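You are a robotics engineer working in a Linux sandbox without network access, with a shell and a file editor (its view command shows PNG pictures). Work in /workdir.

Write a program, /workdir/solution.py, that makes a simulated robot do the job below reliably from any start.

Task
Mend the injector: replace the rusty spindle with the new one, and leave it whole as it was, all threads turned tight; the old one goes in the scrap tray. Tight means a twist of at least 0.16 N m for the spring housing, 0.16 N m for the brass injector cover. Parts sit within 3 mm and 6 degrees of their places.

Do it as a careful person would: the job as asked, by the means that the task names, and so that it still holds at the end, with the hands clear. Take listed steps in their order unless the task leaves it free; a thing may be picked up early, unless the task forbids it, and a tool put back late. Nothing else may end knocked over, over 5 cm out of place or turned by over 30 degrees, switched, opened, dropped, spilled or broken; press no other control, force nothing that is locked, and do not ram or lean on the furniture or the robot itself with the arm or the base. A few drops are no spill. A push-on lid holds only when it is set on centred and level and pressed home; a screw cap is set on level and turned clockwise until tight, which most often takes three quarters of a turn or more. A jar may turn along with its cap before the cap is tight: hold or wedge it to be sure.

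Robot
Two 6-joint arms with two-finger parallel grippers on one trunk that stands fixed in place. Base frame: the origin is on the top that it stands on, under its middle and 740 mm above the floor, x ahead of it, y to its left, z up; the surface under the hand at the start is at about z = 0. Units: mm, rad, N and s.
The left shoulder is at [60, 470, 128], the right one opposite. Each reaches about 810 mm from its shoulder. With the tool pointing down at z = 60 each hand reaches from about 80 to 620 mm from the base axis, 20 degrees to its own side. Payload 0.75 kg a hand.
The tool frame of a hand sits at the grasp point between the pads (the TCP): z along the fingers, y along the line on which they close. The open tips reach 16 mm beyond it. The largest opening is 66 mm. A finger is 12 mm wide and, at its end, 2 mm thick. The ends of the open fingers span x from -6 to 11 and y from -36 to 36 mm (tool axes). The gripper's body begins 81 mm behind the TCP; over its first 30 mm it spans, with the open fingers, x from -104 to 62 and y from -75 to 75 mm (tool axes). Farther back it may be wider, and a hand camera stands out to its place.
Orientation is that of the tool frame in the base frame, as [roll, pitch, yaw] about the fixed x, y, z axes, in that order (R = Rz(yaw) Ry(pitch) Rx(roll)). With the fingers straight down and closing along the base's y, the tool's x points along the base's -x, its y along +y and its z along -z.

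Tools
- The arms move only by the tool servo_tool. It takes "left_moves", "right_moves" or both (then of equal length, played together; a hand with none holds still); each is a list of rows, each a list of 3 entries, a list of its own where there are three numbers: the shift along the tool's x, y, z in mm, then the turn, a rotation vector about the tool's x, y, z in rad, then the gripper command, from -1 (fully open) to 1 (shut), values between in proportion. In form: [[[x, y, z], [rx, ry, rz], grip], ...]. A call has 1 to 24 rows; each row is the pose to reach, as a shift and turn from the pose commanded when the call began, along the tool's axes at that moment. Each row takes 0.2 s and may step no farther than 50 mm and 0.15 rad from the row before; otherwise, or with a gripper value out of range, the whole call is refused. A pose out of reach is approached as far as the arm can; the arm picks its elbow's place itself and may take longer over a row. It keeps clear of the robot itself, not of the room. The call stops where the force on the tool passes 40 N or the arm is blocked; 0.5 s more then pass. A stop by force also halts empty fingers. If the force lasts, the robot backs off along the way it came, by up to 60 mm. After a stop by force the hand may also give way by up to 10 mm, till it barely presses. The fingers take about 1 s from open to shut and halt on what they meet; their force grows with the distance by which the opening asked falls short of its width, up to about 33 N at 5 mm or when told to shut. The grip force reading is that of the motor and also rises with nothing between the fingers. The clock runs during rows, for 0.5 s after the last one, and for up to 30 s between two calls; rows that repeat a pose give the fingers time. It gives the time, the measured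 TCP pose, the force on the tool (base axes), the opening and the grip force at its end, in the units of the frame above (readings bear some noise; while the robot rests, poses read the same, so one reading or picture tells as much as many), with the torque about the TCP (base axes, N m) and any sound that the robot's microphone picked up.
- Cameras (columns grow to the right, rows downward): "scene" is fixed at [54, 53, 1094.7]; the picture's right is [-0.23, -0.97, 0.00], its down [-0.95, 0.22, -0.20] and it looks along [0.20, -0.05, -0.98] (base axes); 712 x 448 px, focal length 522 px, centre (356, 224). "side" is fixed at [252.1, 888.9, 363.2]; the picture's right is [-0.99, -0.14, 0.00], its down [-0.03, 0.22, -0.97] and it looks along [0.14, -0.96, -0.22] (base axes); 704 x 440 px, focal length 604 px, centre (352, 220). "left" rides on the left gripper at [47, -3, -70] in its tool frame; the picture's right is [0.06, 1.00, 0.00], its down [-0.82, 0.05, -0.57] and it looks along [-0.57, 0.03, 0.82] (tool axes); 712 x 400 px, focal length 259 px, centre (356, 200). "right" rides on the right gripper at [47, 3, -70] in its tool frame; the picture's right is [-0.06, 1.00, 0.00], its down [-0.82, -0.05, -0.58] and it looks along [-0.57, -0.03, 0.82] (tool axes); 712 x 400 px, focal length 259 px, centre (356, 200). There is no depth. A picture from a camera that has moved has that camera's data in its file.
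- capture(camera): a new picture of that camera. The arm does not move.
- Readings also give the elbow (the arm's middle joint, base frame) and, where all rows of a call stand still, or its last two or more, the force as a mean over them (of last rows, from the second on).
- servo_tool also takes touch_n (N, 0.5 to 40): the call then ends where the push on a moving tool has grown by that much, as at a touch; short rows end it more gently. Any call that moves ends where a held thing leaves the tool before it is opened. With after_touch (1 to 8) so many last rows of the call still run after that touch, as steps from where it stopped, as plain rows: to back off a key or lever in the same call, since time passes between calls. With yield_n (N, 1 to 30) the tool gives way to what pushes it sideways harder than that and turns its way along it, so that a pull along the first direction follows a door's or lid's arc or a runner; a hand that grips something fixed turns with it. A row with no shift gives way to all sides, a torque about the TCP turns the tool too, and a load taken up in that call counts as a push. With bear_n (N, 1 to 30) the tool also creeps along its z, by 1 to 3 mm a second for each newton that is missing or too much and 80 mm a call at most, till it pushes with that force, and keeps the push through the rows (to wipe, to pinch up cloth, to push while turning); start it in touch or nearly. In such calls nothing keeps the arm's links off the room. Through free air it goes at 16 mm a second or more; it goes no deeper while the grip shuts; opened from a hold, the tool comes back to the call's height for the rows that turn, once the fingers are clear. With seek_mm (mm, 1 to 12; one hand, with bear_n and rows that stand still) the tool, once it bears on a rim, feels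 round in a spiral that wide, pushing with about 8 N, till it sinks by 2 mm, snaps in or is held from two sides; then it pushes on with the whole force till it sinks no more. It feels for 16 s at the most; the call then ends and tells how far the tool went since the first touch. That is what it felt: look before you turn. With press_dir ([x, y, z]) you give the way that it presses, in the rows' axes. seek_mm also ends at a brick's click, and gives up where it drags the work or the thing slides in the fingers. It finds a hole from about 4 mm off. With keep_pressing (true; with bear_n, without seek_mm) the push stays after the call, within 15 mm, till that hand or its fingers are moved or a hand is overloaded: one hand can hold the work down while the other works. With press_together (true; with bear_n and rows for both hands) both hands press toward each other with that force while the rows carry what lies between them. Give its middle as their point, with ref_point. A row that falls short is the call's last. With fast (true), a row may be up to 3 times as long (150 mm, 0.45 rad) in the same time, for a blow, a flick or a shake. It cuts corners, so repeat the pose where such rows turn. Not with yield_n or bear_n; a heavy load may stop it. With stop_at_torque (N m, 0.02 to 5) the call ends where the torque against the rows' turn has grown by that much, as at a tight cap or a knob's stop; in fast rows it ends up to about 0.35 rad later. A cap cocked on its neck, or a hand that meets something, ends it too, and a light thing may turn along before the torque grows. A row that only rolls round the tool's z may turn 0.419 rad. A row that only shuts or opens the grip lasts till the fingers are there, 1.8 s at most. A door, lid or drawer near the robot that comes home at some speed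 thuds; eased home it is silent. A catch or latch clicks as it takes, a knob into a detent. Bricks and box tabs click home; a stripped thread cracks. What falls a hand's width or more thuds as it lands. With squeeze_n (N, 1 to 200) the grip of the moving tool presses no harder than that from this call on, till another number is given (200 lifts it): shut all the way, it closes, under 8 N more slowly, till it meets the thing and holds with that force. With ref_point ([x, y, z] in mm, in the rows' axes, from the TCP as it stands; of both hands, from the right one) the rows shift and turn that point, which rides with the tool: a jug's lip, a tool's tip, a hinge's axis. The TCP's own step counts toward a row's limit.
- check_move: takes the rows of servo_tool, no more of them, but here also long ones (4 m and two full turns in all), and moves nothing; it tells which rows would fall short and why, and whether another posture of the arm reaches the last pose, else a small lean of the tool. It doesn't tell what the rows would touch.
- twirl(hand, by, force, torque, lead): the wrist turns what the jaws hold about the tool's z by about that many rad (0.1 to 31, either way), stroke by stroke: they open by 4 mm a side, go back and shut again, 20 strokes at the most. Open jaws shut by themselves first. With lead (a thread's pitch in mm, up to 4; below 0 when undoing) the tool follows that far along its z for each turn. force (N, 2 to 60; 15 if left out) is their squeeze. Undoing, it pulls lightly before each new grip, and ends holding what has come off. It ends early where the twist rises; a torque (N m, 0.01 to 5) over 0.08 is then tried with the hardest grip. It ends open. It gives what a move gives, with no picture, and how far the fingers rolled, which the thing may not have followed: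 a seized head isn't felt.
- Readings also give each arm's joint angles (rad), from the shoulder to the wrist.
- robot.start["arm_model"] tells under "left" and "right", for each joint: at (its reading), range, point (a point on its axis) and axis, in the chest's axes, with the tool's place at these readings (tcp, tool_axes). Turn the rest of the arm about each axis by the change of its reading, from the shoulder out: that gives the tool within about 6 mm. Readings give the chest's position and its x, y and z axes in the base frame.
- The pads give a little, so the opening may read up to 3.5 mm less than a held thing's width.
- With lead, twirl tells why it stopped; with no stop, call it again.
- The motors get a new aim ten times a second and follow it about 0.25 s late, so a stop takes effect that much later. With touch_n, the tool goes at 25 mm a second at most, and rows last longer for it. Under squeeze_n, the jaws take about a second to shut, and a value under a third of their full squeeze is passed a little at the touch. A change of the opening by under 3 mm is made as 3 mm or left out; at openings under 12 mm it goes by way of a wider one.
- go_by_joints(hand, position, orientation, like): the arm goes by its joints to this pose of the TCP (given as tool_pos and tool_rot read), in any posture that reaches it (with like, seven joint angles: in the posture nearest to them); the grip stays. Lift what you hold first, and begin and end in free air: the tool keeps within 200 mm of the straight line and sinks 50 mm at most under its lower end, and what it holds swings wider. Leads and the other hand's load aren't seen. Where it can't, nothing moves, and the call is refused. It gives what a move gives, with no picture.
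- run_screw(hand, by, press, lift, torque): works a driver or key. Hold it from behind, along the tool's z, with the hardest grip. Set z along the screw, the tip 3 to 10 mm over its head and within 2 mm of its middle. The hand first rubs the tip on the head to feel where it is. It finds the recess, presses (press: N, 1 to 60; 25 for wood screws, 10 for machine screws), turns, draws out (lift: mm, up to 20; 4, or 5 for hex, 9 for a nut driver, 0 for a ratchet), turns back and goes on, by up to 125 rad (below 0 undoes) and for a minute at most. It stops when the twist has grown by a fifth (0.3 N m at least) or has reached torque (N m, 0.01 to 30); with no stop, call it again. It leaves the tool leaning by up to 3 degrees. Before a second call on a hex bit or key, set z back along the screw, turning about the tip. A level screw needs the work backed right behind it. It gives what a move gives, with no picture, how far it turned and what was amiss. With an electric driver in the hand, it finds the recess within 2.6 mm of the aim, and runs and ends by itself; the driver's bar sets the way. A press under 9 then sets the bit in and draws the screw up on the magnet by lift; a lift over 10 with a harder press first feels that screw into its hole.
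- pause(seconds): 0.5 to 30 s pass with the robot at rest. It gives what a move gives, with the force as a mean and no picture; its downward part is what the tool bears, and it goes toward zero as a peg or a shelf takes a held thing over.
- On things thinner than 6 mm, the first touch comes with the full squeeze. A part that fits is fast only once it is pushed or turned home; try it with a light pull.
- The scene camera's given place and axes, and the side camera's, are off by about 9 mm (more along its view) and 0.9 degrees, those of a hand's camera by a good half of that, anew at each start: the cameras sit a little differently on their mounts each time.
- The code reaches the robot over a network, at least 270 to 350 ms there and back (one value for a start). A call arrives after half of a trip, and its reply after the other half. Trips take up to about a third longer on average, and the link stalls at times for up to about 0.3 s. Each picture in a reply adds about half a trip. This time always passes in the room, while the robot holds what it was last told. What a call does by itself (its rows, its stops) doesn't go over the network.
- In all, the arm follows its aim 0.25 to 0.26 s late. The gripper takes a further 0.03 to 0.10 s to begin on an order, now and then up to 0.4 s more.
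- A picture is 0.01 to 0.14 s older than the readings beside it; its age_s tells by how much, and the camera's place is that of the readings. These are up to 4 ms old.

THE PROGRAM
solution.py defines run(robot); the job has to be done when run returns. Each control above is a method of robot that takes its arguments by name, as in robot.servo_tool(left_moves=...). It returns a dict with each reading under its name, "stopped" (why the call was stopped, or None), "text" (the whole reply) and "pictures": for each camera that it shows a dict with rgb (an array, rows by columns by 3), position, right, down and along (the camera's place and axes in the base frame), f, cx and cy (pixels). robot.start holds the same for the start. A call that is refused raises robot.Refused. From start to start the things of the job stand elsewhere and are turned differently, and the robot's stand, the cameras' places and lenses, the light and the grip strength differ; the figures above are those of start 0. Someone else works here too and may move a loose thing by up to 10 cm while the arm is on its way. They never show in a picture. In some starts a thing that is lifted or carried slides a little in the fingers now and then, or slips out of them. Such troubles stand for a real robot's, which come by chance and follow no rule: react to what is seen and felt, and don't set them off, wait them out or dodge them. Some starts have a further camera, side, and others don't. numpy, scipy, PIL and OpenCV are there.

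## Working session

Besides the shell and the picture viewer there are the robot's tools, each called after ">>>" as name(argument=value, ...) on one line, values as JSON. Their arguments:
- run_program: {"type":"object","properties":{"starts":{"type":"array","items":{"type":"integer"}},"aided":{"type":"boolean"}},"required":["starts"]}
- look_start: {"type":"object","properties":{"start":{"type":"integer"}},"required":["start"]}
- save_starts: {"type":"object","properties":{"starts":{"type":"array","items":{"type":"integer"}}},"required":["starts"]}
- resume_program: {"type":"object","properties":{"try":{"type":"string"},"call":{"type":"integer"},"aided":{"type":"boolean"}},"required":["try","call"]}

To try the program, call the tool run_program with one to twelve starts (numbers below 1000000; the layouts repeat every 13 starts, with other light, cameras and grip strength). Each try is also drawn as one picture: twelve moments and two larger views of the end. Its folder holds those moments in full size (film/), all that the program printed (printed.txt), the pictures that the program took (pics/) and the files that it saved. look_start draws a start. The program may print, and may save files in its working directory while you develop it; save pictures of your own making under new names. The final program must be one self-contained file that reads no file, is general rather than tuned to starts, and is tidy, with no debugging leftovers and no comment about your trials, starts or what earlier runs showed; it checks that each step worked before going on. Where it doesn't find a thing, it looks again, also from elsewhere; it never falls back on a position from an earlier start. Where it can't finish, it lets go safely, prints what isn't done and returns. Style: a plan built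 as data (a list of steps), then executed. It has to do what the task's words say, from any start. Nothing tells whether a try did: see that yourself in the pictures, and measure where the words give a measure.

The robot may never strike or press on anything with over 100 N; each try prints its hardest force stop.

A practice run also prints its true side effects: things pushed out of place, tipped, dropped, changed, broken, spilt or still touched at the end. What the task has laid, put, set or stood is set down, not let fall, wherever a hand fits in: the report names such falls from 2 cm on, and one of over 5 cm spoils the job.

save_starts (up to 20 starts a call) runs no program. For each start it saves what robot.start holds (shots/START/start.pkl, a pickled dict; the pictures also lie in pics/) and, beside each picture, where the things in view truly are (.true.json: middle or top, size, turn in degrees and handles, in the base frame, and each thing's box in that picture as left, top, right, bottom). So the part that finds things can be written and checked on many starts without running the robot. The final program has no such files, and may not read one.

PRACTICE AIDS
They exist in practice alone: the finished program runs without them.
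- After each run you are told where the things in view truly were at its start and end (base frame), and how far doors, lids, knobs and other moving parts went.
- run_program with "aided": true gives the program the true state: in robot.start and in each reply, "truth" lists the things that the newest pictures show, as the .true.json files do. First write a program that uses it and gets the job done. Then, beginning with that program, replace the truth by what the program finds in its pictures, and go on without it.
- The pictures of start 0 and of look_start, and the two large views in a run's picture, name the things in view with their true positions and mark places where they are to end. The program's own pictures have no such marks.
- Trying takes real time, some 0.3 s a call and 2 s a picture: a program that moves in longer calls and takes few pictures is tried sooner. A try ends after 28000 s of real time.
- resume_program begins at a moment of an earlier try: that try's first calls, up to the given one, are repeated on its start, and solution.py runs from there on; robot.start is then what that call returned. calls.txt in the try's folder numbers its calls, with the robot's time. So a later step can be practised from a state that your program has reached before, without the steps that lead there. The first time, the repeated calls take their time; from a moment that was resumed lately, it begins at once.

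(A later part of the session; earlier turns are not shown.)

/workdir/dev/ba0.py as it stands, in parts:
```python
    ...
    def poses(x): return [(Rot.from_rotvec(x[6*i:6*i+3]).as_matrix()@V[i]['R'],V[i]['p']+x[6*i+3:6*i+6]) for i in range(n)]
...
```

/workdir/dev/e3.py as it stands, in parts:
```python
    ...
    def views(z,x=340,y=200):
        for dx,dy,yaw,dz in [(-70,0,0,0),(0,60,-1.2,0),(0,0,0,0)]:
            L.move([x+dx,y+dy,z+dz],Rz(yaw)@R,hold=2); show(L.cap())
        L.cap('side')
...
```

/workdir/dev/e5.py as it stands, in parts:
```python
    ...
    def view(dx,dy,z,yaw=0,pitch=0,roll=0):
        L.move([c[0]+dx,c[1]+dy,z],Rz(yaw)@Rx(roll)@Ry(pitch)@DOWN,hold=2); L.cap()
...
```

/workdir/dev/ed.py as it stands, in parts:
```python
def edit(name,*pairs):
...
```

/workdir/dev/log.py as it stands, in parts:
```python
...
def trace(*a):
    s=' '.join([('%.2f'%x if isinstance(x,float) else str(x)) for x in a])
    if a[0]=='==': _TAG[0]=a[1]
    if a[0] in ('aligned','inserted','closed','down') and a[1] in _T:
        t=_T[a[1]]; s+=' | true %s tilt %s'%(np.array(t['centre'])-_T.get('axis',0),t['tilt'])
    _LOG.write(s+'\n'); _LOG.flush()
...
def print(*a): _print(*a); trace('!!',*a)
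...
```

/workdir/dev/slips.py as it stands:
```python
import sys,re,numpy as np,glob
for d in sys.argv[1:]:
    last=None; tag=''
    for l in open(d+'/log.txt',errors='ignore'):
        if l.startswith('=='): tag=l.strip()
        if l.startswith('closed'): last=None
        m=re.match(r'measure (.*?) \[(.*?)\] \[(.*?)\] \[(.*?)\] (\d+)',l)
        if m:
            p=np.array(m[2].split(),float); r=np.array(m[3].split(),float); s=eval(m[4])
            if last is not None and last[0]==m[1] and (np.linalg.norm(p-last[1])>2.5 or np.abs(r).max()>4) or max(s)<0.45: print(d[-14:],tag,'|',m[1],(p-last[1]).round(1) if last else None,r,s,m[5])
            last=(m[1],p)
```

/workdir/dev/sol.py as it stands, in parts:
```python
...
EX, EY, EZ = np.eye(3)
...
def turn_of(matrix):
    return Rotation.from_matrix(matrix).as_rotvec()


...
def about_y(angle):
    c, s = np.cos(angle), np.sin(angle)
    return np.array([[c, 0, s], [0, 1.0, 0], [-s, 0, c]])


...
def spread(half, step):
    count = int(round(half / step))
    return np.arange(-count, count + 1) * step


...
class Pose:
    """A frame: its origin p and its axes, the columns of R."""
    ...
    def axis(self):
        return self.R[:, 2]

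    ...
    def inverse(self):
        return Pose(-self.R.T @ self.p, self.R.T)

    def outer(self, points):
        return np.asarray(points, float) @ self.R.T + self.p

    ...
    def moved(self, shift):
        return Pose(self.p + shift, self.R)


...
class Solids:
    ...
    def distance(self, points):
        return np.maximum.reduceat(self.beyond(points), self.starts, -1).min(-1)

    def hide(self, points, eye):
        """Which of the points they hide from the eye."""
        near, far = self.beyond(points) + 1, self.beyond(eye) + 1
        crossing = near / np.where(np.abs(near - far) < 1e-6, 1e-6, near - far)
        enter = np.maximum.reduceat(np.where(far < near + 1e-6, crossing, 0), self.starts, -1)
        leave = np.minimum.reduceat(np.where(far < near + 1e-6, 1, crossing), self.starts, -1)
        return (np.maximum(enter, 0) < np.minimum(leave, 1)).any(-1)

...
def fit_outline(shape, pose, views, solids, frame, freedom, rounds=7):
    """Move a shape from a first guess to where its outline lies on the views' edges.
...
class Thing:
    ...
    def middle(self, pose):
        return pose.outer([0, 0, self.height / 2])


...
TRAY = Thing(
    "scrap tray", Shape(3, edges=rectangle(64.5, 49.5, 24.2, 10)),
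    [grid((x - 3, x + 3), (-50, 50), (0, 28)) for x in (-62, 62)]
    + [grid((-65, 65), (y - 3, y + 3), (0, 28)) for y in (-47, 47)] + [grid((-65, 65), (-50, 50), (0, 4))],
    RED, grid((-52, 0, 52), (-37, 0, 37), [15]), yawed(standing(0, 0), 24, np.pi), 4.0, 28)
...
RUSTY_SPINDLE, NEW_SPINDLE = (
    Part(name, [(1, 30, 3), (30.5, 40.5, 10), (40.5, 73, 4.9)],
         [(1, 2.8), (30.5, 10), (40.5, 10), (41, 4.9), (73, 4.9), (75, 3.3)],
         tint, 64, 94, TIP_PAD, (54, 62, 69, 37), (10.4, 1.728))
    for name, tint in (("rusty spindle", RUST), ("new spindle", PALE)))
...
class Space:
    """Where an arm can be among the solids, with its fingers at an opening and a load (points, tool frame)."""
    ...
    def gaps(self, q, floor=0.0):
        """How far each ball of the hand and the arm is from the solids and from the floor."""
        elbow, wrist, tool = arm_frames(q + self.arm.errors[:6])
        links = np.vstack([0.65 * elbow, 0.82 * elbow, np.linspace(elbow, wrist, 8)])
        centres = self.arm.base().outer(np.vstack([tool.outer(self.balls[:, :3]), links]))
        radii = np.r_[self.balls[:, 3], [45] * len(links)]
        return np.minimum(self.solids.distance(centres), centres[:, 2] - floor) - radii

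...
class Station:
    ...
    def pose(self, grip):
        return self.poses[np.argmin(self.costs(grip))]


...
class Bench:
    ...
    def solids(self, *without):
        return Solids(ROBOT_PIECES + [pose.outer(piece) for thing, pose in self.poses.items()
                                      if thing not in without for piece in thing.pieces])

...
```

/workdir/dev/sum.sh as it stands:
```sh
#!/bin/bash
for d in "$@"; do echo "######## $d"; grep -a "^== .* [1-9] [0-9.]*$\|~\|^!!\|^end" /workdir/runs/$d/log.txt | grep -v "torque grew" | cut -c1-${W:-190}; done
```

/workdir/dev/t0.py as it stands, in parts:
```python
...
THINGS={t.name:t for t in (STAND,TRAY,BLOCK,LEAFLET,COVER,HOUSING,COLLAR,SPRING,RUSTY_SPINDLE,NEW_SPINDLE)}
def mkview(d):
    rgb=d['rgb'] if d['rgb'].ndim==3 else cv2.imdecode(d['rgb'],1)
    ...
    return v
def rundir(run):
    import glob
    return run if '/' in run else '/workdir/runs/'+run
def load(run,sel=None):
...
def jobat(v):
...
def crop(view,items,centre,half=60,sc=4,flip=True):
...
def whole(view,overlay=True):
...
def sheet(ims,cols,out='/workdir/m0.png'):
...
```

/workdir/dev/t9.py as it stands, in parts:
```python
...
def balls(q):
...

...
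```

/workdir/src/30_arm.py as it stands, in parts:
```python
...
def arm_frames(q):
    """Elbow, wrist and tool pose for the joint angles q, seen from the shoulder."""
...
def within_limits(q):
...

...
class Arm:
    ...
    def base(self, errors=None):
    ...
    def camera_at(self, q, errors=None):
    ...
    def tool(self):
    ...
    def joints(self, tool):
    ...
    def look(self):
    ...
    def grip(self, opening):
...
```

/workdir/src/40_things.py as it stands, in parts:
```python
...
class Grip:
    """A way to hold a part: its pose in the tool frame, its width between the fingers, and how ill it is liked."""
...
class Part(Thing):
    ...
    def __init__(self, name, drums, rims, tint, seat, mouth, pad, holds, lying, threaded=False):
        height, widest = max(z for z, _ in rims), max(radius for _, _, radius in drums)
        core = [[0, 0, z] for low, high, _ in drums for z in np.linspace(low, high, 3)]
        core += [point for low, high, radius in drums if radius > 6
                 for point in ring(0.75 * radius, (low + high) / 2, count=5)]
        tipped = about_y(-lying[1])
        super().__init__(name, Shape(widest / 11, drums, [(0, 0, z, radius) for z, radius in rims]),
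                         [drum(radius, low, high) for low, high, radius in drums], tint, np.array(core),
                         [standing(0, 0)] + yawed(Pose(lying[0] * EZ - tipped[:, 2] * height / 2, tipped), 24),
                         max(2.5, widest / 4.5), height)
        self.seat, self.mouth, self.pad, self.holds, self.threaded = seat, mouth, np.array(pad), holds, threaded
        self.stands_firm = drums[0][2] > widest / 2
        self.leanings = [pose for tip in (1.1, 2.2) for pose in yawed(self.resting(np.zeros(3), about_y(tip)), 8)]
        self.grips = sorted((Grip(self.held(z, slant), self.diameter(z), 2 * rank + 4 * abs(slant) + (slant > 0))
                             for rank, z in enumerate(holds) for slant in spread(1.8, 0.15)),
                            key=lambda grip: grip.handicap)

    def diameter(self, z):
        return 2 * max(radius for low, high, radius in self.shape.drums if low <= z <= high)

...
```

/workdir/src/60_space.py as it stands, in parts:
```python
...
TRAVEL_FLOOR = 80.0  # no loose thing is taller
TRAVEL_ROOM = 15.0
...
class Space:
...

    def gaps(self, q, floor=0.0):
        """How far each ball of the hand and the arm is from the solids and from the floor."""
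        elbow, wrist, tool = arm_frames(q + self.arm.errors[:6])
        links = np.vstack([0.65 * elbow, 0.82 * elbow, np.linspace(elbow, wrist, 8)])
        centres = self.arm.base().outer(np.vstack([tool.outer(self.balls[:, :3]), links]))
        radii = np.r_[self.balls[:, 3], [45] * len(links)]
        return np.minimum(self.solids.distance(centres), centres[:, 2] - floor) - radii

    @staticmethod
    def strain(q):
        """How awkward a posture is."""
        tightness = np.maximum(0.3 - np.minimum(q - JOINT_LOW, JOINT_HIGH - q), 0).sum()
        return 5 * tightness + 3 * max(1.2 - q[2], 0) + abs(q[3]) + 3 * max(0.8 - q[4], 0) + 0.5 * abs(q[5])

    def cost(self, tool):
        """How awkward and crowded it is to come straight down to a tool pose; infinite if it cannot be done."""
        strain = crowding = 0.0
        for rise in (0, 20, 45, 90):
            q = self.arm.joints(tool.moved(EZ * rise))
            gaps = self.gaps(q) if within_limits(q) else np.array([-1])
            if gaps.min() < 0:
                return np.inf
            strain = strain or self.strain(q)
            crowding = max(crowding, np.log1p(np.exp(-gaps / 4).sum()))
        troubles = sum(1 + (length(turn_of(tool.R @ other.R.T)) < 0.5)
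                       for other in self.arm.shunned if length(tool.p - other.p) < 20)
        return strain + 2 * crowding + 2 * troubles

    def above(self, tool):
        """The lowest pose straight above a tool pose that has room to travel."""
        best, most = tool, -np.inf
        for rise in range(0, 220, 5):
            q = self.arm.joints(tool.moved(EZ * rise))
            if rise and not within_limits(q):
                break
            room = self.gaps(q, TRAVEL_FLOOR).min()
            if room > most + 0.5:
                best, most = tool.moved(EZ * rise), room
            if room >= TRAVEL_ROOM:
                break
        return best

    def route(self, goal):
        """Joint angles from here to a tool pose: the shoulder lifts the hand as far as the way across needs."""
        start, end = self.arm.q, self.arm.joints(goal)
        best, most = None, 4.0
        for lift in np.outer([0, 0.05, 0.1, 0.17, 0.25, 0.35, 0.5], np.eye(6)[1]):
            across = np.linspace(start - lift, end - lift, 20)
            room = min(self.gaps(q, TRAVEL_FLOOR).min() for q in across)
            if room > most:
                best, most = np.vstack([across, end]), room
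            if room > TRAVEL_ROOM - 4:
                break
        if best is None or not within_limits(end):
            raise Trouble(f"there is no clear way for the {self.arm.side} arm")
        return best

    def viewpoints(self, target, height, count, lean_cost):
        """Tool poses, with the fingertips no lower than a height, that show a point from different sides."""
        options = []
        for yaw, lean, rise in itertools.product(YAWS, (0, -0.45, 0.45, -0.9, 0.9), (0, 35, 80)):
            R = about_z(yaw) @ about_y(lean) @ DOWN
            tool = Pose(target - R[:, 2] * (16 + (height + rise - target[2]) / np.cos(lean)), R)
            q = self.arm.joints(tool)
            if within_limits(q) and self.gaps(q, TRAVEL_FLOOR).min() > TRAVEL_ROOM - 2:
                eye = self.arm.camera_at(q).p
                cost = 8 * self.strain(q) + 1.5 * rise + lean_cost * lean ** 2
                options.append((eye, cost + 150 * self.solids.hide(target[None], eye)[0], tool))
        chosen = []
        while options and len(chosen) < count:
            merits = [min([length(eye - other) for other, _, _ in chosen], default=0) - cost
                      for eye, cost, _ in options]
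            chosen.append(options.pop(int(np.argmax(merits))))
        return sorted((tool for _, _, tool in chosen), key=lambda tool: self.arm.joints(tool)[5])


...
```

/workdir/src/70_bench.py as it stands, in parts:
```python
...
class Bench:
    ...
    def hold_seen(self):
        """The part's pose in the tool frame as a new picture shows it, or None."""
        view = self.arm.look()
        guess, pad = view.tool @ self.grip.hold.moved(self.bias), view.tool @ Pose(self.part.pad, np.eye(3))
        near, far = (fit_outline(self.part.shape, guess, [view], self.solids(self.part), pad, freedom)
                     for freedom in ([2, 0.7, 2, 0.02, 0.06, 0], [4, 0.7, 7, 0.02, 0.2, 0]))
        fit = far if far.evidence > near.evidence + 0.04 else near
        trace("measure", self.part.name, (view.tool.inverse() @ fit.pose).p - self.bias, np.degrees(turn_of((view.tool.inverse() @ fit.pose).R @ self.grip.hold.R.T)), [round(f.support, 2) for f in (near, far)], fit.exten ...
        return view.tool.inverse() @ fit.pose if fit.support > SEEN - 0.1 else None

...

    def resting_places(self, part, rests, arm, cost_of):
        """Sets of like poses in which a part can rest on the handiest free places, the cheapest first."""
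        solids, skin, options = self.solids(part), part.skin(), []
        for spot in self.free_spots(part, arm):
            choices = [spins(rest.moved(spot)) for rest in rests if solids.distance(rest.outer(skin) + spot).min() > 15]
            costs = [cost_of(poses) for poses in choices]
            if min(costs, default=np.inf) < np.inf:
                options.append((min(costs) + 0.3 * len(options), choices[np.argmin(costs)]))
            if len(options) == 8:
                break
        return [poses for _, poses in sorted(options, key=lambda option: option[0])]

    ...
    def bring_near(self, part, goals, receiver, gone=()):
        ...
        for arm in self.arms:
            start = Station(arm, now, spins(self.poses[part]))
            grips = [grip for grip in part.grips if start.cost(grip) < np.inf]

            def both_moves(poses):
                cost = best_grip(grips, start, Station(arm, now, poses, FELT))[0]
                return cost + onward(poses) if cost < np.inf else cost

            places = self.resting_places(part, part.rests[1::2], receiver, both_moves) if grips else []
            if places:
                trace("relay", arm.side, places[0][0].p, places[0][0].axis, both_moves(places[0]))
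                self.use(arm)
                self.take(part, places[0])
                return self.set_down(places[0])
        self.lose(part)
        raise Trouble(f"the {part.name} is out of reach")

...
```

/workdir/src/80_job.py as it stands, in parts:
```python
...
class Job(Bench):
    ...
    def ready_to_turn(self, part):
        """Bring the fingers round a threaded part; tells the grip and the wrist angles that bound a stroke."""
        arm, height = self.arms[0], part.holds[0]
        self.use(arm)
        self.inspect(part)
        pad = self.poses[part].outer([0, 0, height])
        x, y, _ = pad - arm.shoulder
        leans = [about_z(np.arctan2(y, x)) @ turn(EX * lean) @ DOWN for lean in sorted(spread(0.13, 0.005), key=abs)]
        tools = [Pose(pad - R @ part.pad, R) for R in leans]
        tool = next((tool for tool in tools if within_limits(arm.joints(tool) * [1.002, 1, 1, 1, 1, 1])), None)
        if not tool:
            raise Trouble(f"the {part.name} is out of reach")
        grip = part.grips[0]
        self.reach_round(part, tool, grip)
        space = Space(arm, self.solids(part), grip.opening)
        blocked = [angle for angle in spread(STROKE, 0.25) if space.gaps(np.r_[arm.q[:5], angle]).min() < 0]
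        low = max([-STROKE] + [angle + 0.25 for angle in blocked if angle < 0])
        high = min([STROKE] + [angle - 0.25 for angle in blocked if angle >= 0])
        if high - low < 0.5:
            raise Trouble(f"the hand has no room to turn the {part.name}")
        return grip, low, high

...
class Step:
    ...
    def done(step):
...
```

```bash
cd /workdir && dev/sum.sh 022_start6 022_start19 | cut -c1-220; python3 dev/slips.py runs/022_* | cut -c1-200; sed -n '/== fit the new spindle 0/,/== fit the spring 0/p' runs/022_start6/log.txt | grep -av "^notice" | cut -c1-200; sed -n '/== lay the new spindle ready 0/,/== unscrew the cover/p' runs/022_start19/log.txt | grep -av "^notice\|view" | cut -c1-200
```

```text
######## 022_start6
   ~moved 346.50 brass injector cover [240.0, 201.0, 119.0] -> [238.0, 201.0, 135.0] 1 tool [235.71 199.1  159.82]
   ~moved 481.10 spring housing [240.0, 199.0, 121.0] -> [239.0, 199.0, 137.0] 1 tool [237.51 196.52 152.13]
   ~moved 727.90 rusty spindle [315.0, 56.0, 20.0] -> [319.0, 62.0, 14.0] 99 tool [325.94  66.14  35.11]
!! Trouble in the step 'fit the new spindle': the new spindle did not slide on
== fit the new spindle 1 819.80
!! Trouble in the step 'fit the new spindle': the new spindle did not slide on
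== fit the new spindle 2 834.60
!! The injector is mended.
end 1524.80 780.50 cpu 74.80 MB 325
######## 022_start19
!! Trouble in the step 'lay the new spindle ready': there is no way to take the new spindle
== lay the new spindle ready 1 182.90
   ~moved 230.40 new spindle [96.0, -139.0, 10.0] -> [90.0, -139.0, 10.0] 99 tool [  96.89 -158.73   19.33]
   ~moved 388.20 brass injector cover [240.0, 200.0, 119.0] -> [239.0, 201.0, 132.0] 1 tool [236.55 198.43 147.84]
   ~moved 525.40 spring housing [240.0, 199.0, 121.0] -> [240.0, 199.0, 138.0] 2 tool [237.51 196.34 152.31]
   ~moved 792.10 rusty spindle [317.0, 48.0, 19.0] -> [321.0, 54.0, 14.0] 99 tool [323.06  61.14  35.39]
   ~moved 872.70 scrap tray [313.0, 51.0, 14.0] -> [307.0, 51.0, 14.0] 0 tool [364.52 143.6   17.44]
   ~moved 877.50 scrap tray [307.0, 51.0, 14.0] -> [304.0, 50.0, 14.0] 0 tool [360.61 139.09 109.74]
   ~moved 931.60 rusty spindle [321.0, 54.0, 14.0] -> [313.0, 50.0, 14.0] 99 tool [237.95 196.37 173.8 ]
!! The injector is mended.
end 1595.30 791.66 cpu 84.16 MB 350
ns/022_start15 == set the spring aside 0 419.60 | blue pressure spring [ 1.1 -0.  -3.6] [-0.75 -4.76  0.  ] (0.78, 0.73) 124
ns/022_start15 == lay the rusty spindle in the scrap tray 0 521.40 | rusty spindle [ 1.  -1.1  2. ] [ 0.9   1.53 -0.  ] (0.72, 0.67) 97
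ns/022_start17 == set the spring aside 0 441.70 | blue pressure spring [-2.9  0.2  7.1] [ 0.34  1.5  -0.  ] (0.8, 0.65) 129
ns/022_start17 == fit the new spindle 0 627.20 | new spindle [ 3.6  0.1 -1.4] [ 0.08  2.25 -0.  ] (0.74, 0.61) 189
ns/022_start17 == fit the new spindle 0 627.20 | new spindle [ 1.8 -0.2 -2.1] [0.11 1.16 0.  ] (0.76, 0.76) 155
ns/022_start17 == fit the spring housing 0 879.60 | spring housing [ 5.6  0.3 -2.2] [-0.33  7.63 -0.  ] (0.73, 0.71) 137
ns/022_start18 == draw the rusty spindle out 0 485.90 | rusty spindle [-1.5 -0.5  2.9] [0.54 0.06 0.  ] (0.83, 0.83) 76
ns/022_start19 == lay the rusty spindle in the scrap tray 0 735.00 | rusty spindle [1.1 2.3 0.7] [-2.16  0.97  0.  ] (0.72, 0.72) 80
ns/022_start19 == fit the new spindle 0 817.50 | new spindle None [-0.  0. -0.] (0.0, 0.0) 0
ns/022_start19 == fit the spring 0 931.60 | blue pressure spring [ 0.8 -0.1 -2.8] [-0.33 -1.45  0.  ] (0.73, 0.72) 113
ns/022_start20 == draw the rusty spindle out 0 481.60 | rusty spindle [-2.4  0.6  2.4] [-0.52 -0.74 -0.  ] (0.84, 0.84) 68
ns/022_start20 == fit the spring 0 685.80 | blue pressure spring [ 1.2  0.  -2.2] [-0.39  0.04 -0.  ] (0.81, 0.7) 130
ns/022_start21 == set the collar aside 0 366.20 | bronze spring collar [ 1.3  0.  -2.2] [-0.29  1.13  0.  ] (0.74, 0.74) 120
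ns/022_start21 == draw the rusty spindle out 0 496.90 | rusty spindle [-1.7  0.1  2.8] [ 0.03 -0.16 -0.  ] (0.81, 0.81) 74
ns/022_start23 == lay the rusty spindle in the scrap tray 0 552.20 | rusty spindle [1.6 0.4 2. ] [-0.47  1.94 -0.  ] (0.74, 0.63) 75
ns/022_start23 == fit the new spindle 0 620.90 | new spindle [ 1.3 -0.4 -2.5] [ 0.31 -0.14 -0.  ] (0.78, 0.78) 171
ns/022_start23 == fit the new spindle 0 620.90 | new spindle [ 1.1 -0.2 -2.5] [0.23 0.16 0.  ] (0.85, 0.85) 150
ns/022_start23 == fit the spring 0 721.50 | blue pressure spring [ 1.3 -0.1 -2.5] [-0.04 -0.2  -0.  ] (0.83, 0.77) 134
uns/022_start6 == fit the new spindle 2 834.60 | new spindle [-1.5  0.7  2. ] [-1.43 -4.37  0.  ] (0.66, 0.65) 245
uns/022_start6 == fit the spring 0 887.10 | blue pressure spring [ 0.3 -0.1  1.4] [ 0.8  6.7 -0. ] (0.65, 0.66) 163
== fit the new spindle 0 751.80
   [view 92]
   [view 93]
   [view 94]
refit new spindle [356.22 208.28  16.88] [ 0.18 -0.16  0.08] 0.65 973
  way left 4.80 5.68 [-0.96  0.73  1.27  0.31  1.59  0.52]
   [view 95]
refit new spindle [356.2  208.14  16.89] [-0.01 -0.14  0.01] 0.66 340
   [view 96]
refit new spindle [356.57 208.42  16.95] [0.37 0.28 0.05] 0.66 305
closed new spindle 8.70 | true [120. -25.  10.] tilt 98
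   [view 97]
measure new spindle [54.1   0.7  29.88] [-1.39  0.3  -0.  ] [0.61, 0.61] 242
bias new spindle [ 0.23 -0.02 -0.67] [ 0.92  1.07 -0.47]
   [view 98]
measure new spindle [53.71  1.03 31.12] [-1.13  0.08 -0.  ] [0.6, 0.6] 247
   [view 99]
measure new spindle [54.87  0.96 30.3 ] [-0.11  2.75  0.  ] [0.57, 0.57] 259
   [view 100]
measure new spindle [54.85  0.88 30.45] [ 0.29 -0.18  0.  ] [0.57, 0.57] 259
aligned new spindle [ 0.41  0.13 31.99] | true [ -1.   0. 135.] tilt 7
  want 81.00 [ 2.1  -0.94 91.92]
   [view 101]
measure new spindle [55.01  0.48 30.04] [ 0.99  0.18 -0.  ] [0.58, 0.58] 259
inserted new spindle [ 2.3  -0.39 27.9 ] [-0.01  0.01  1.  ] | true [  1.  -1. 131.] tilt 7
!! Trouble in the step 'fit the new spindle': the new spindle did not slide on
== fit the new spindle 1 819.80
   [view 102]
measure new spindle [54.67  0.76 30.84] [ 0.19 -0.03 -0.  ] [0.55, 0.47] 257
   [view 103]
measure new spindle [54.83  0.79 30.53] [-0.15  0.01  0.  ] [0.56, 0.58] 256
aligned new spindle [-0.03 -0.03 31.84] | true [  0.   0. 135.] tilt 7
  want 81.00 [ 0.89 -1.72 92.07]
   [view 104]
measure new spindle [54.62 -0.05 30.11] [ 1.98 -0.11  0.  ] [0.59, 0.59] 254
inserted new spindle [ 0.34 -1.   28.39] [0.01 0.02 1.  ] | true [  0.  -1. 131.] tilt 7
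!! Trouble in the step 'fit the new spindle': the new spindle did not slide on
== fit the new spindle 2 834.60
   [view 105]
measure new spindle [53.09  0.61 32.09] [-1.43 -4.37  0.  ] [0.66, 0.65] 245
   [view 106]
measure new spindle [52.45  0.72 33.27] [-0.31 -1.07  0.  ] [0.65, 0.65] 249
aligned new spindle [-0.56  0.07 32.6 ] | true [ -1.  -1. 135.] tilt 0
  want 81.00 [ 1.58 -0.11 81.52]
  want 71.00 [ 1.07 -0.6  71.99]
   [view 107]
measure new spindle [52.48  0.36 33.1 ] [0.67 0.17 0.  ] [0.6, 0.6] 188
inserted new spindle [ 1.02 -0.32 -0.16] [-0. -0.  1.] | true [  0.  -1. 102.] tilt 1
   [view 108]
   [view 109]
   [view 110]
refit new spindle [236.85 197.07  64.42] [ 0.06 -0.28  0.42] 0.67 783
== fit the spring 0 887.10
== lay the new spindle ready 0 96.80
relay right [357.46 213.82  16.27] [-0.   -0.99 -0.16] 32.44
calibrate 229 12967 0.28 [ 16.1    2.91 -10.74 -79.48 -11.9  -42.87   2.34  -1.3   -1.46   4.31  -2.76  -6.85  -9.69  -1.07 -12.48   2.72]
refit new spindle [  69.96 -109.74   16.02] [1.61 1.51 1.06] 0.69 987
!! Trouble in the step 'lay the new spindle ready': there is no way to take the new spindle
== lay the new spindle ready 1 182.90
relay right [395.98 198.86  16.27] [-0.49 -0.86 -0.16] 31.95
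refit new spindle [  69.95 -109.74   16.39] [-0.01  0.01  0.37] 0.68 986
  way right 5.20 7.54 [ 1.01  0.03  2.52  1.29  0.66 -2.11]
refit new spindle [  70.24 -110.42   16.35] [ 0.29 -0.68 -0.04] 0.71 309
refit new spindle [  70.24 -110.29   16.29] [ 0.01  0.12 -0.06] 0.73 288
   ~moved 230.40 new spindle [96.0, -139.0, 10.0] -> [90.0, -139.0, 10.0] 99 tool [  96.89 -158.73   19.33]
closed new spindle 8.70 | true [-150. -339.   10.] tilt 99
measure new spindle [-43.96  -0.29  38.27] [ 0.   -0.28  0.  ] [0.73, 0.73] 134
bias new spindle [ 0.32  0.01 -0.49] [ 0.46 -0.84 -0.41]
measure new spindle [-44.07  -0.29  38.51] [-0.08  0.15  0.  ] [0.73, 0.73] 132
measure new spindle [-43.81   0.03  38.62] [-0.48  0.23 -0.  ] [0.79, 0.79] 133
down new spindle [-0.57  1.85  1.8 ] | true [140. -27.  12.] tilt 100
refit new spindle [397.29 198.83  16.2 ] [ 1.87 -2.   -0.08] 0.69 957
== unscrew the cover and set it aside 0 288.90
```

```bash
cd /workdir && sed -n '/== fit the new spindle 0/,/== fit the spring 0/p' runs/022_start19/log.txt | grep -av "^notice" | cut -c1-200; cd dev; python3 - <<'EOF'
from t0 import *
V=load('022_start6')
ims=[crop(V[i],[(NEW_SPINDLE,V[i].tool@Pose(*V[i].d['held'][1:]))],NEW_SPINDLE.middle(V[i].tool@Pose(*V[i].d['held'][1:])),half=115,sc=2) for i in (98,100,106)]
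ims+=[crop(V[i],[],NEW_SPINDLE.middle(V[i].tool@Pose(*V[i].d['held'][1:])),half=115,sc=2) for i in (98,100,106)]
sheet(ims,3)
for i in (97,98,99,100,103,106): print(i,V[i].truth['new spindle'])
EOF
```

```text
== fit the new spindle 0 817.50
   [view 95]
   [view 96]
   [view 97]
refit new spindle [397.16 199.04  16.82] [-0.12  0.21  0.62] 0.69 955
  way left 4.60 7.76 [-1.1   0.75  1.36  0.7   1.56 -2.35]
   [view 98]
refit new spindle [396.6  198.66  16.72] [-0.56 -0.38 -0.1 ] 0.76 298
   [view 99]
refit new spindle [395.63 196.29  16.66] [-0.97 -2.37 -0.06] 0.65 36
   ~moved 872.70 scrap tray [313.0, 51.0, 14.0] -> [307.0, 51.0, 14.0] 0 tool [364.52 143.6   17.44]
closed new spindle 8.70 | true [142. -30.  10.] tilt 98
   [view 100]
measure new spindle [-39.3    0.    45.07] [-0.  0. -0.] [0.0, 0.0] 0
   ~moved 877.50 scrap tray [307.0, 51.0, 14.0] -> [304.0, 50.0, 14.0] 0 tool [360.61 139.09 109.74]
   [view 101]
measure new spindle [-40.27  -0.84  46.93] [0.51 1.33 0.  ] [0.82, 0.82] 103
   [view 102]
measure new spindle [-41.13  -1.58  48.33] [ 0.85 -0.13 -0.  ] [0.74, 0.74] 111
   [view 103]
measure new spindle [-41.17  -1.79  48.34] [ 0.24 -0.02 -0.  ] [0.79, 0.79] 113
aligned new spindle [ 0.06 -0.52 32.02] | true [  0.   0. 134.] tilt 1
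  want 81.00 [-0.49 -0.38 83.9 ]
  want 71.00 [-0.14 -0.35 73.45]
   [view 104]
measure new spindle [-40.99  -1.71  47.99] [-0.06  0.05  0.  ] [0.8, 0.8] 105
inserted new spindle [ 0.04 -0.56  0.59] [-0.    0.01  1.  ] | true [  0.   0. 102.] tilt 0
   [view 105]
   [view 106]
   ~moved 931.60 rusty spindle [321.0, 54.0, 14.0] -> [313.0, 50.0, 14.0] 99 tool [237.95 196.37 173.8 ]
   [view 107]
refit new spindle [237.13 196.99  64.29] [-0.3   0.32  0.29] 0.80 784
== fit the spring 0 931.60
97 {'name': 'new spindle', 'centre': [360.0, 175.0, 10.0], 'size': [20.0, 20.0, 75.0], 'yaw': 39.0, 'tilt': 98, 'foot_top_z': [-7.0, 27.0]}
98 {'name': 'new spindle', 'centre': [360.0, 177.0, 112.0], 'size': [20.0, 20.0, 75.0], 'yaw': 45.0, 'tilt': 100, 'foot_top_z': [95.0, 130.0]}
99 {'name': 'new spindle', 'centre': [237.0, 201.0, 153.0], 'size': [20.0, 20.0, 75.0], 'yaw': -143.0, 'tilt': 4, 'foot_top_z': [115.0, 191.0]}
100 {'name': 'new spindle', 'centre': [238.0, 200.0, 139.0], 'size': [20.0, 20.0, 75.0], 'yaw': -143.0, 'tilt': 8, 'foot_top_z': [100.0, 177.0]}
103 {'name': 'new spindle', 'centre': [239.0, 199.0, 142.0], 'size': [20.0, 20.0, 75.0], 'yaw': -112.0, 'tilt': 7, 'foot_top_z': [104.0, 181.0]}
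106 {'name': 'new spindle', 'centre': [238.0, 199.0, 139.0], 'size': [20.0, 20.0, 75.0], 'yaw': -81.0, 'tilt': 1, 'foot_top_z': [101.0, 177.0]}
```

View /workdir/m0.png

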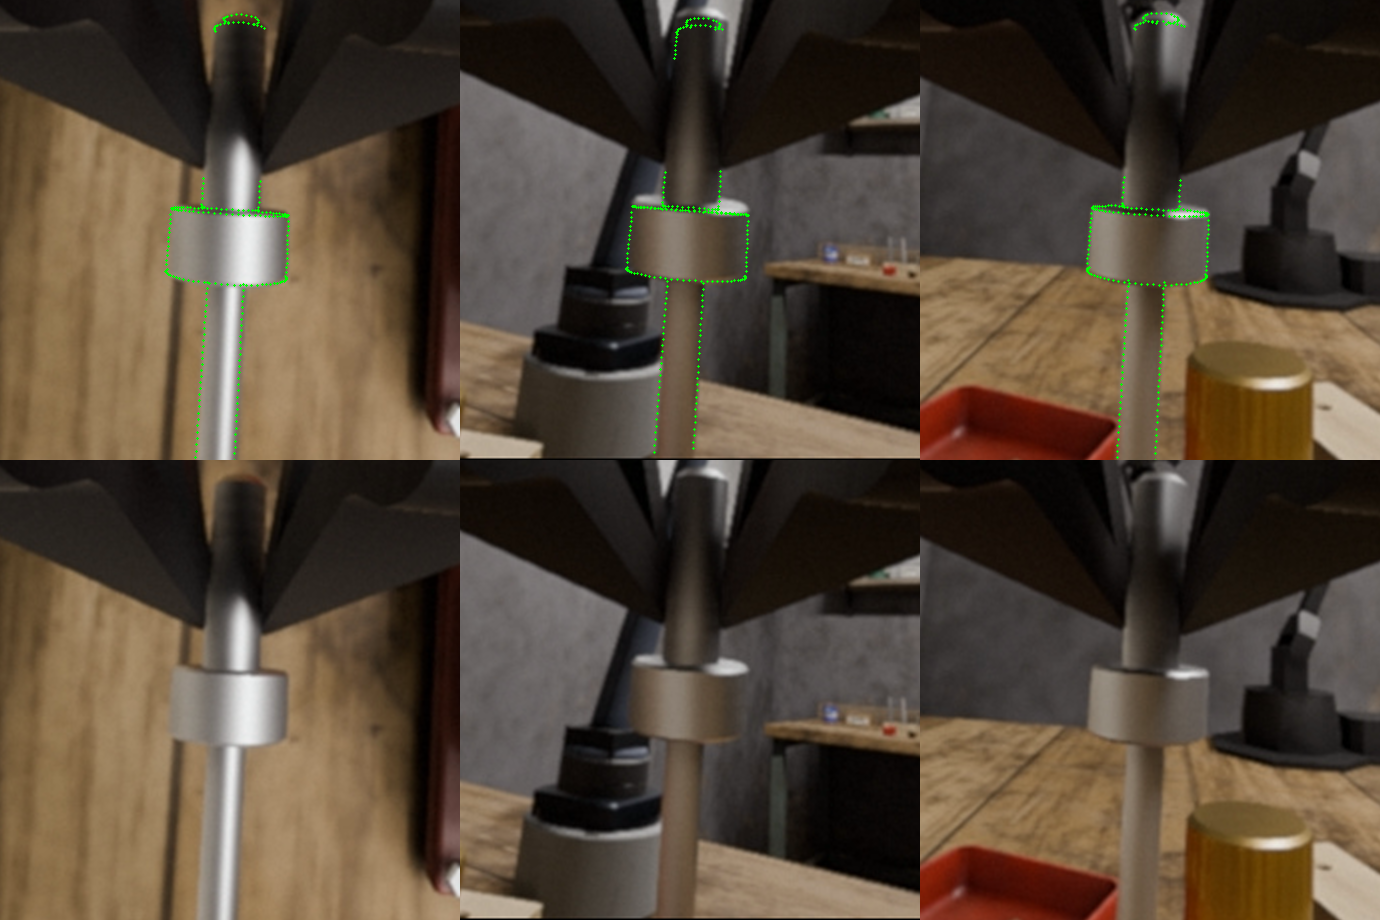

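```bash
cd /workdir/dev; python3 - <<'EOF'
from t0 import *
V=load('022_start19')
v=V[99]; j=jobat(v)
print(v.truth['scrap tray'], j.poses[TRAY].p, np.degrees(turn_of(j.poses[TRAY].R)), v.truth['new spindle']['centre'], NEW_SPINDLE.middle(j.poses[NEW_SPINDLE]))
sp=Space(j.arm,j.solids(NEW_SPINDLE),v.w)
for i in (99,100):
    g=sp.gaps(V[i].q); o=np.argsort(g)[:6]; print([(sp.balls[k].round().tolist() if k<len(sp.balls) else k, round(g[k],1)) for k in o])
    c=V[i].tool.outer(sp.balls[:,:3]); g=j.solids(NEW_SPINDLE).distance(c)-sp.balls[:,3]; o=np.argsort(g)[:4]; print('solids',[(sp.balls[k].round().tolist(), round(g[k],1), c[k].round()) for k in o])
print(v.tool.p,v.tool.R,v.camera.p)
sheet([whole(V[i]) for i in (98,99,100,101)],2)
EOF
ls ../runs/022_start19/film; grep -n " 86[0-9]\.\| 87[0-9]\." ../runs/022_start19/calls.txt
```

```text
{'name': 'scrap tray', 'centre': [315.0, 52.0, 14.0], 'size': [130.0, 100.0, 28.0], 'yaw': 72.0, 'tilt': 0, 'foot_top_z': [0.0, 28.0]} [311.87  46.65   1.78] [ 0.    0.   71.54] [380.0, 171.0, 10.0] [377.56 166.93  10.63]
[([8.0, 14.0, 16.0, 0.0], np.float64(0.7)), ([8.0, 12.0, 16.0, 0.0], np.float64(0.7)), ([8.0, -12.0, 16.0, 0.0], np.float64(0.9)), ([8.0, -14.0, 16.0, 0.0], np.float64(0.9)), ([20.0, -12.0, -42.0, 0.0], np.float64(1.4)), ([20.0, -27.0, -42.0, 0.0], np.float64(1.5))]
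solids [([20.0, -12.0, -42.0, 0.0], np.float64(1.1), array([355., 102.,  31.])), ([20.0, -27.0, -42.0, 0.0], np.float64(1.2), array([367.,  94.,  31.])), ([10.0, 24.0, -62.0, 20.0], np.float64(2.1), array([320., 113.,  52.])), ([10.0, -24.0, -62.0, 20.0], np.float64(2.5), array([361.,  89.,  52.]))]
[([19.0, -25.0, -36.0, 0.0], np.float64(-0.8)), ([8.0, -14.0, 16.0, 0.0], np.float64(0.1)), ([8.0, -12.0, 16.0, 0.0], np.float64(0.1)), ([8.0, 12.0, 16.0, 0.0], np.float64(0.2)), ([8.0, 14.0, 16.0, 0.0], np.float64(0.3)), ([20.0, -27.0, -42.0, 0.0], np.float64(0.7))]
solids [([19.0, -25.0, -36.0, 0.0], np.float64(-0.7), array([366.,  97.,  27.])), ([20.0, -27.0, -42.0, 0.0], np.float64(0.4), array([364.,  91.,  31.])), ([20.0, -12.0, -42.0, 0.0], np.float64(0.5), array([351.,  99.,  31.])), ([10.0, -24.0, -62.0, 20.0], np.float64(1.8), array([357.,  86.,  52.]))]
[367.21 145.97  17.98] [[-0.34 -0.86  0.38]
 [-0.58  0.51  0.64]
 [-0.74 -0.01 -0.67]] [325.87  75.08  33.61]
00_0s.png
01_55s.png
02_120s.png
03_183s.png
04_258s.png
05_361s.png
06_555s.png
07_763s.png
08_997s.png
09_1165s.png
10_1365s.png
11_1595s.png
372:372 861.1 s servo_tool
373:373 861.5 s capture
374:374 863.0 s servo_tool
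375:375 864.3 s servo_tool
376:376 865.7 s servo_tool
377:377 866.9 s servo_tool
378:378 868.2 s servo_tool
379:379 869.5 s servo_tool
380:380 870.8 s servo_tool
381:381 872.7 s servo_tool
382:382 873.1 s capture
383:383 877.5 s servo_tool
384:384 878.8 s servo_tool
385:385 879.2 s capture
```

View /workdir/m0.png

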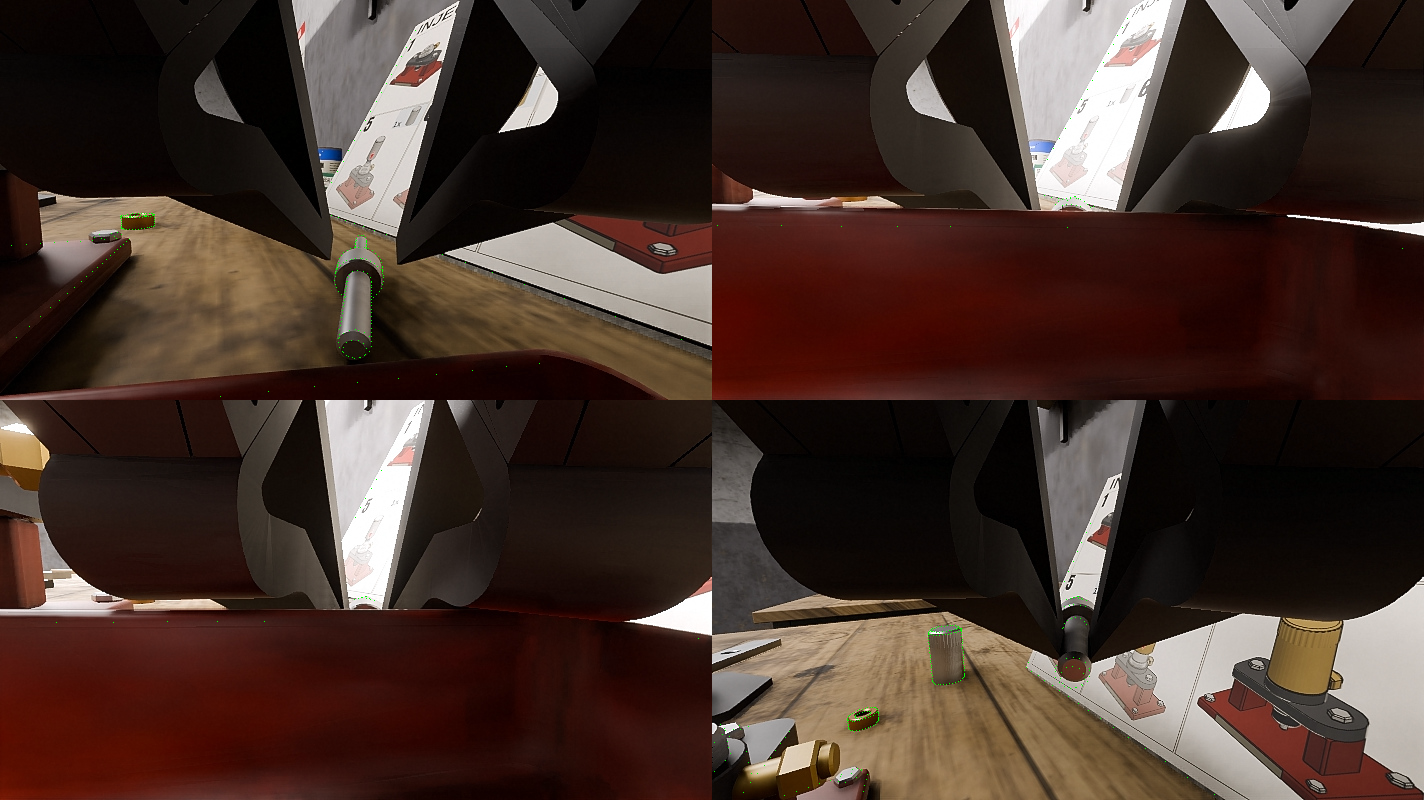

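```bash
cd /workdir/dev; cat > t15.py <<'EOF'
from t0 import *
sol.trace=lambda *a:None
import glob
rows=[]
for run in sys.argv[1:]:
    D=pickle.load(open(rundir(run)+'/views.pkl','rb'))
    for i,d in enumerate(D):
        if not d['held'] or d['w']>60: continue
        part=THINGS[d['held'][0]]
        if part.name not in d['truth']: continue
        v=mkview(d); j=jobat(v)
        guess,pad=v.tool@j.grip.hold, v.tool@Pose(part.pad,np.eye(3))
        so=j.solids(part)
        near,far=(fit_outline(part.shape,guess,[v],so,pad,f) for f in ([2,.7,2,.02,.06,0],[4,.7,7,.02,.2,0]))
        piv=[fit_outline(part.shape,pad@Pose(np.zeros(3),about_y(a))@pad.inverse()@guess,[v],so,pad,[2,.7,2,.02,.06,0]) for a in (-.12,.12)]
        old=far if far.evidence>near.evidence+.04 else near
        b=max([far]+piv,key=lambda f:f.evidence); new=b if b.evidence>near.evidence+.025 else near
        tl=lambda f: np.degrees(np.arccos(f.pose.axis[2]))
        t=d['truth'][part.name]['tilt']
        rows.append((abs(tl(old)-t),abs(tl(new)-t)))
        if max(rows[-1])>3.5: print(run,i,part.name,'true',t,'old %.1f new %.1f'%(tl(old),tl(new)),[ '%.1f:%.2f'%(tl(f),f.evidence) for f in [near,far]+piv])
rows=np.array(rows); print(len(rows),rows.mean(0),np.percentile(rows,95,axis=0))
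EOF
timeout 570 python3 t15.py 022_start6 022_start19 022_start17 021_start12 021_start24 021_start16 022_start15 021_start6
```

```text
022_start6 100 new spindle true 8 old 0.9 new 9.8 ['0.9:0.49', '1.0:0.49', '9.8:0.57', '5.2:0.49']
022_start6 101 new spindle true 7 old 0.7 new 8.5 ['0.7:0.50', '0.6:0.50', '8.5:0.57', '6.4:0.45']
022_start6 102 new spindle true 7 old 0.4 new 8.9 ['0.4:0.48', '0.4:0.50', '8.9:0.56', '6.2:0.50']
022_start6 103 new spindle true 7 old 0.7 new 8.5 ['0.7:0.49', '0.7:0.50', '8.5:0.55', '6.7:0.52']
022_start6 104 new spindle true 7 old 1.3 new 1.3 ['1.3:0.51', '1.3:0.51', '7.9:0.53', '4.7:0.44']
022_start6 118 blue pressure spring true 7 old 1.3 new 1.3 ['1.3:0.55', '1.3:0.55', '1.2:0.55', '1.3:0.55']
022_start6 119 blue pressure spring true 8 old 1.8 new 7.4 ['1.8:0.55', '1.8:0.54', '7.4:0.59', '1.9:0.55']
021_start24 50 bronze spring collar true 5 old 1.1 new 1.1 ['1.1:0.64', '1.2:0.63', '4.4:0.63', '1.0:0.64']
021_start16 67 rusty spindle true 0 old 10.1 new 3.2 ['2.9:0.35', '10.1:0.44', '3.2:0.46', '9.6:0.44']
022_start15 54 blue pressure spring true 0 old 4.6 new 1.2 ['4.6:0.46', '11.5:0.46', '1.2:0.52', '4.8:0.47']
022_start15 67 rusty spindle true 43 old 37.3 new 41.8 ['37.3:0.24', '36.8:0.25', '41.8:0.44', '37.1:0.25']
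325 [0.82 0.69] [2.73 1.91]
```

```bash
cd /workdir/dev && cat > e_tmp.py <<'EOF'
from ed import edit
edit('60_space.py',
('    def gaps(self, q, floor=0.0):','    @staticmethod'),
'''    def clearances(self, q):
        """How far each ball of the hand and the arm is from the solids, and how far from the bench."""
        elbow, wrist, tool = arm_frames(q + self.arm.errors[:6])
        links = np.vstack([0.65 * elbow, 0.82 * elbow, np.linspace(elbow, wrist, 8)])
        centres = self.arm.base().outer(np.vstack([tool.outer(self.balls[:, :3]), links]))
        return np.array([self.solids.distance(centres), centres[:, 2]]) - np.r_[self.balls[:, 3], [45] * len(links)]

    def room(self, q, floor=0.0):
        """The least clearance from the solids and from a level floor."""
        return (self.clearances(q).min(1) - [0, floor]).min()

    def blind(self, q, point):
        return self.solids.hide(point[None], self.arm.camera_at(q).p)[0]

''',
('        """How awkward and crowded it is','        troubles = sum'),
'''        """How awkward, crowded and blind it is to come straight down to a tool pose; infinite if it cannot be done."""
        postures, crowding = [], 0.0
        for rise in (0, 20, 45, 90):
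            postures.append(self.arm.joints(tool.moved(EZ * rise)))
            if not within_limits(postures[-1]):
                return np.inf
            clearances = self.clearances(postures[-1])
            if clearances.min() < 0:
                return np.inf
            crowding = max(crowding, np.log1p(np.exp(-clearances / 4).sum(1)).sum())
''',
'return strain + 2 * crowding + 2 * troubles','return self.strain(postures[0]) + 2 * crowding + 4 * self.blind(postures[0], tool.p) + 2 * troubles',
'room = self.gaps(q, TRAVEL_FLOOR).min()\n','room = self.room(q, TRAVEL_FLOOR)\n',
'min(self.gaps(q, TRAVEL_FLOOR).min() for q in across)','min(self.room(q, TRAVEL_FLOOR) for q in across)',
('            if within_limits(q) and self.gaps','        chosen = []'),
'''            if within_limits(q) and self.room(q, TRAVEL_FLOOR) > TRAVEL_ROOM - 2:
                cost = 8 * self.strain(q) + 1.5 * rise + lean_cost * lean ** 2 + 150 * self.blind(q, target)
                options.append((self.arm.camera_at(q).p, cost, tool))
''')
edit('80_job.py','space.gaps(np.r_[arm.q[:5], angle]).min() < 0','space.room(np.r_[arm.q[:5], angle]) < 0')
edit('40_things.py',
('        self.grips = sorted((Grip','    def diameter'),
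'''        # Slanting away from the fingers is awkward; far to the camera's side, the foot leaves the picture.
        self.grips = sorted((Grip(self.held(z, slant), self.diameter(z),
                                  2 * rank + 4 * abs(slant) + (slant > 0) + 5 * max(-slant - 0.9, 0))
                             for rank, z in enumerate(holds) for slant in spread(1.8, 0.15)),
                            key=lambda grip: grip.handicap)

''')
edit('70_bench.py',
('        view = self.arm.look()\n        guess, pad','        return view.tool.inverse() @ fit.pose if'),
'''        view, solids = self.arm.look(), self.solids(self.part)
        pad = view.tool @ Pose(self.part.pad, np.eye(3))
        held = self.grip.hold.moved(self.bias - self.part.pad)
        near, far = [2, 0.7, 2, 0.02, 0.06, 0], [4, 0.7, 7, 0.02, 0.2, 0]
        fits = [fit_outline(self.part.shape, pad @ Pose(np.zeros(3), about_y(pivot)) @ held, [view], solids, pad, freedom)
                for pivot, freedom in ((0, near), (0, far), (-0.12, near), (0.12, near))]
        fit = max(fits, key=lambda fit: fit.evidence + 0.025 * (fit is fits[0]))
        trace("measure", self.part.name, (view.tool.inverse() @ fit.pose).p - self.bias, np.degrees(turn_of((view.tool.inverse() @ fit.pose).R @ self.grip.hold.R.T)), [round(f.support, 2) for f in fits], fit.extent)
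''',
'def resting_places(self, part, rests, arm, cost_of):','def resting_places(self, part, rests, arm, cost_of, count=8):',
'min(costs) + 0.3 * len(options)','min(costs) + 2.4 * len(options) / count',
'if len(options) == 8:','if len(options) == count:',
'receiver, both_moves)','receiver, both_moves, 20)',
)
EOF
python3 e_tmp.py && ./build.sh log.py && timeout 550 python3 t14.py 021_start10 021_start12 021_start24 021_start16 021_start4 018_start6 022_start19 022_start6
```

```text
021_start10 0.4s [334. 128.] c0.1 0.9s [344. 228.] c0.1 0.9s [274.  88.] c4.7 0.8s [384.  68.] c1.8 0.7s rusty 6.6 new 4.0
021_start12 0.0s [474. 197.] c0.1 0.6s [334. 347.] c0.1 0.7s [454. 287.] c3.6 0.6s [214. 257.] c1.7 0.6s rusty 5.7 new 34.5
021_start24 0.1s [136. 230.] c1.4 0.7s [256. 340.] c0.0 0.5s [346. 170.] c3.7 0.4s [346. 100.] c1.8 0.5s rusty 6.2 new 18.6
021_start16 0.5s [177. 289.] c0.2 1.0s [237. 349.] c0.3 1.0s [217.  29.] c5.1 0.8s [247. 439.] c1.8 0.9s rusty 7.9 new 7.4
021_start4 0.5s [157. 330.] c0.1 0.8s [207.  90.] c0.9 0.7s [337. -20.] c4.6 0.7s [217. 140.] c5.2 0.5s rusty 7.4 new 6.3
  relay by right to [176.71  87.3   10.4 ] [ 0.86 -0.49 -0.16]
018_start6 13.6s [367. 187.] c0.0 1.0s [357. 287.] c0.1 1.1s [347. 387.] c3.4 0.9s [287. 337.] c1.7 0.8s rusty 6.5 new 14.4
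022_start19 0.2s [197.  67.] c1.1 0.6s [217. 327.] c0.1 0.5s [367. 507.] c3.5 0.4s [357. 287.] c1.7 0.5s rusty 6.2 new 15.6
022_start6 0.1s [197.  67.] c1.2 0.5s [247. 337.] c0.1 0.6s [357. 297.] c3.4 0.5s [147. 167.] c3.7 0.6s rusty 6.0 new 14.1
```

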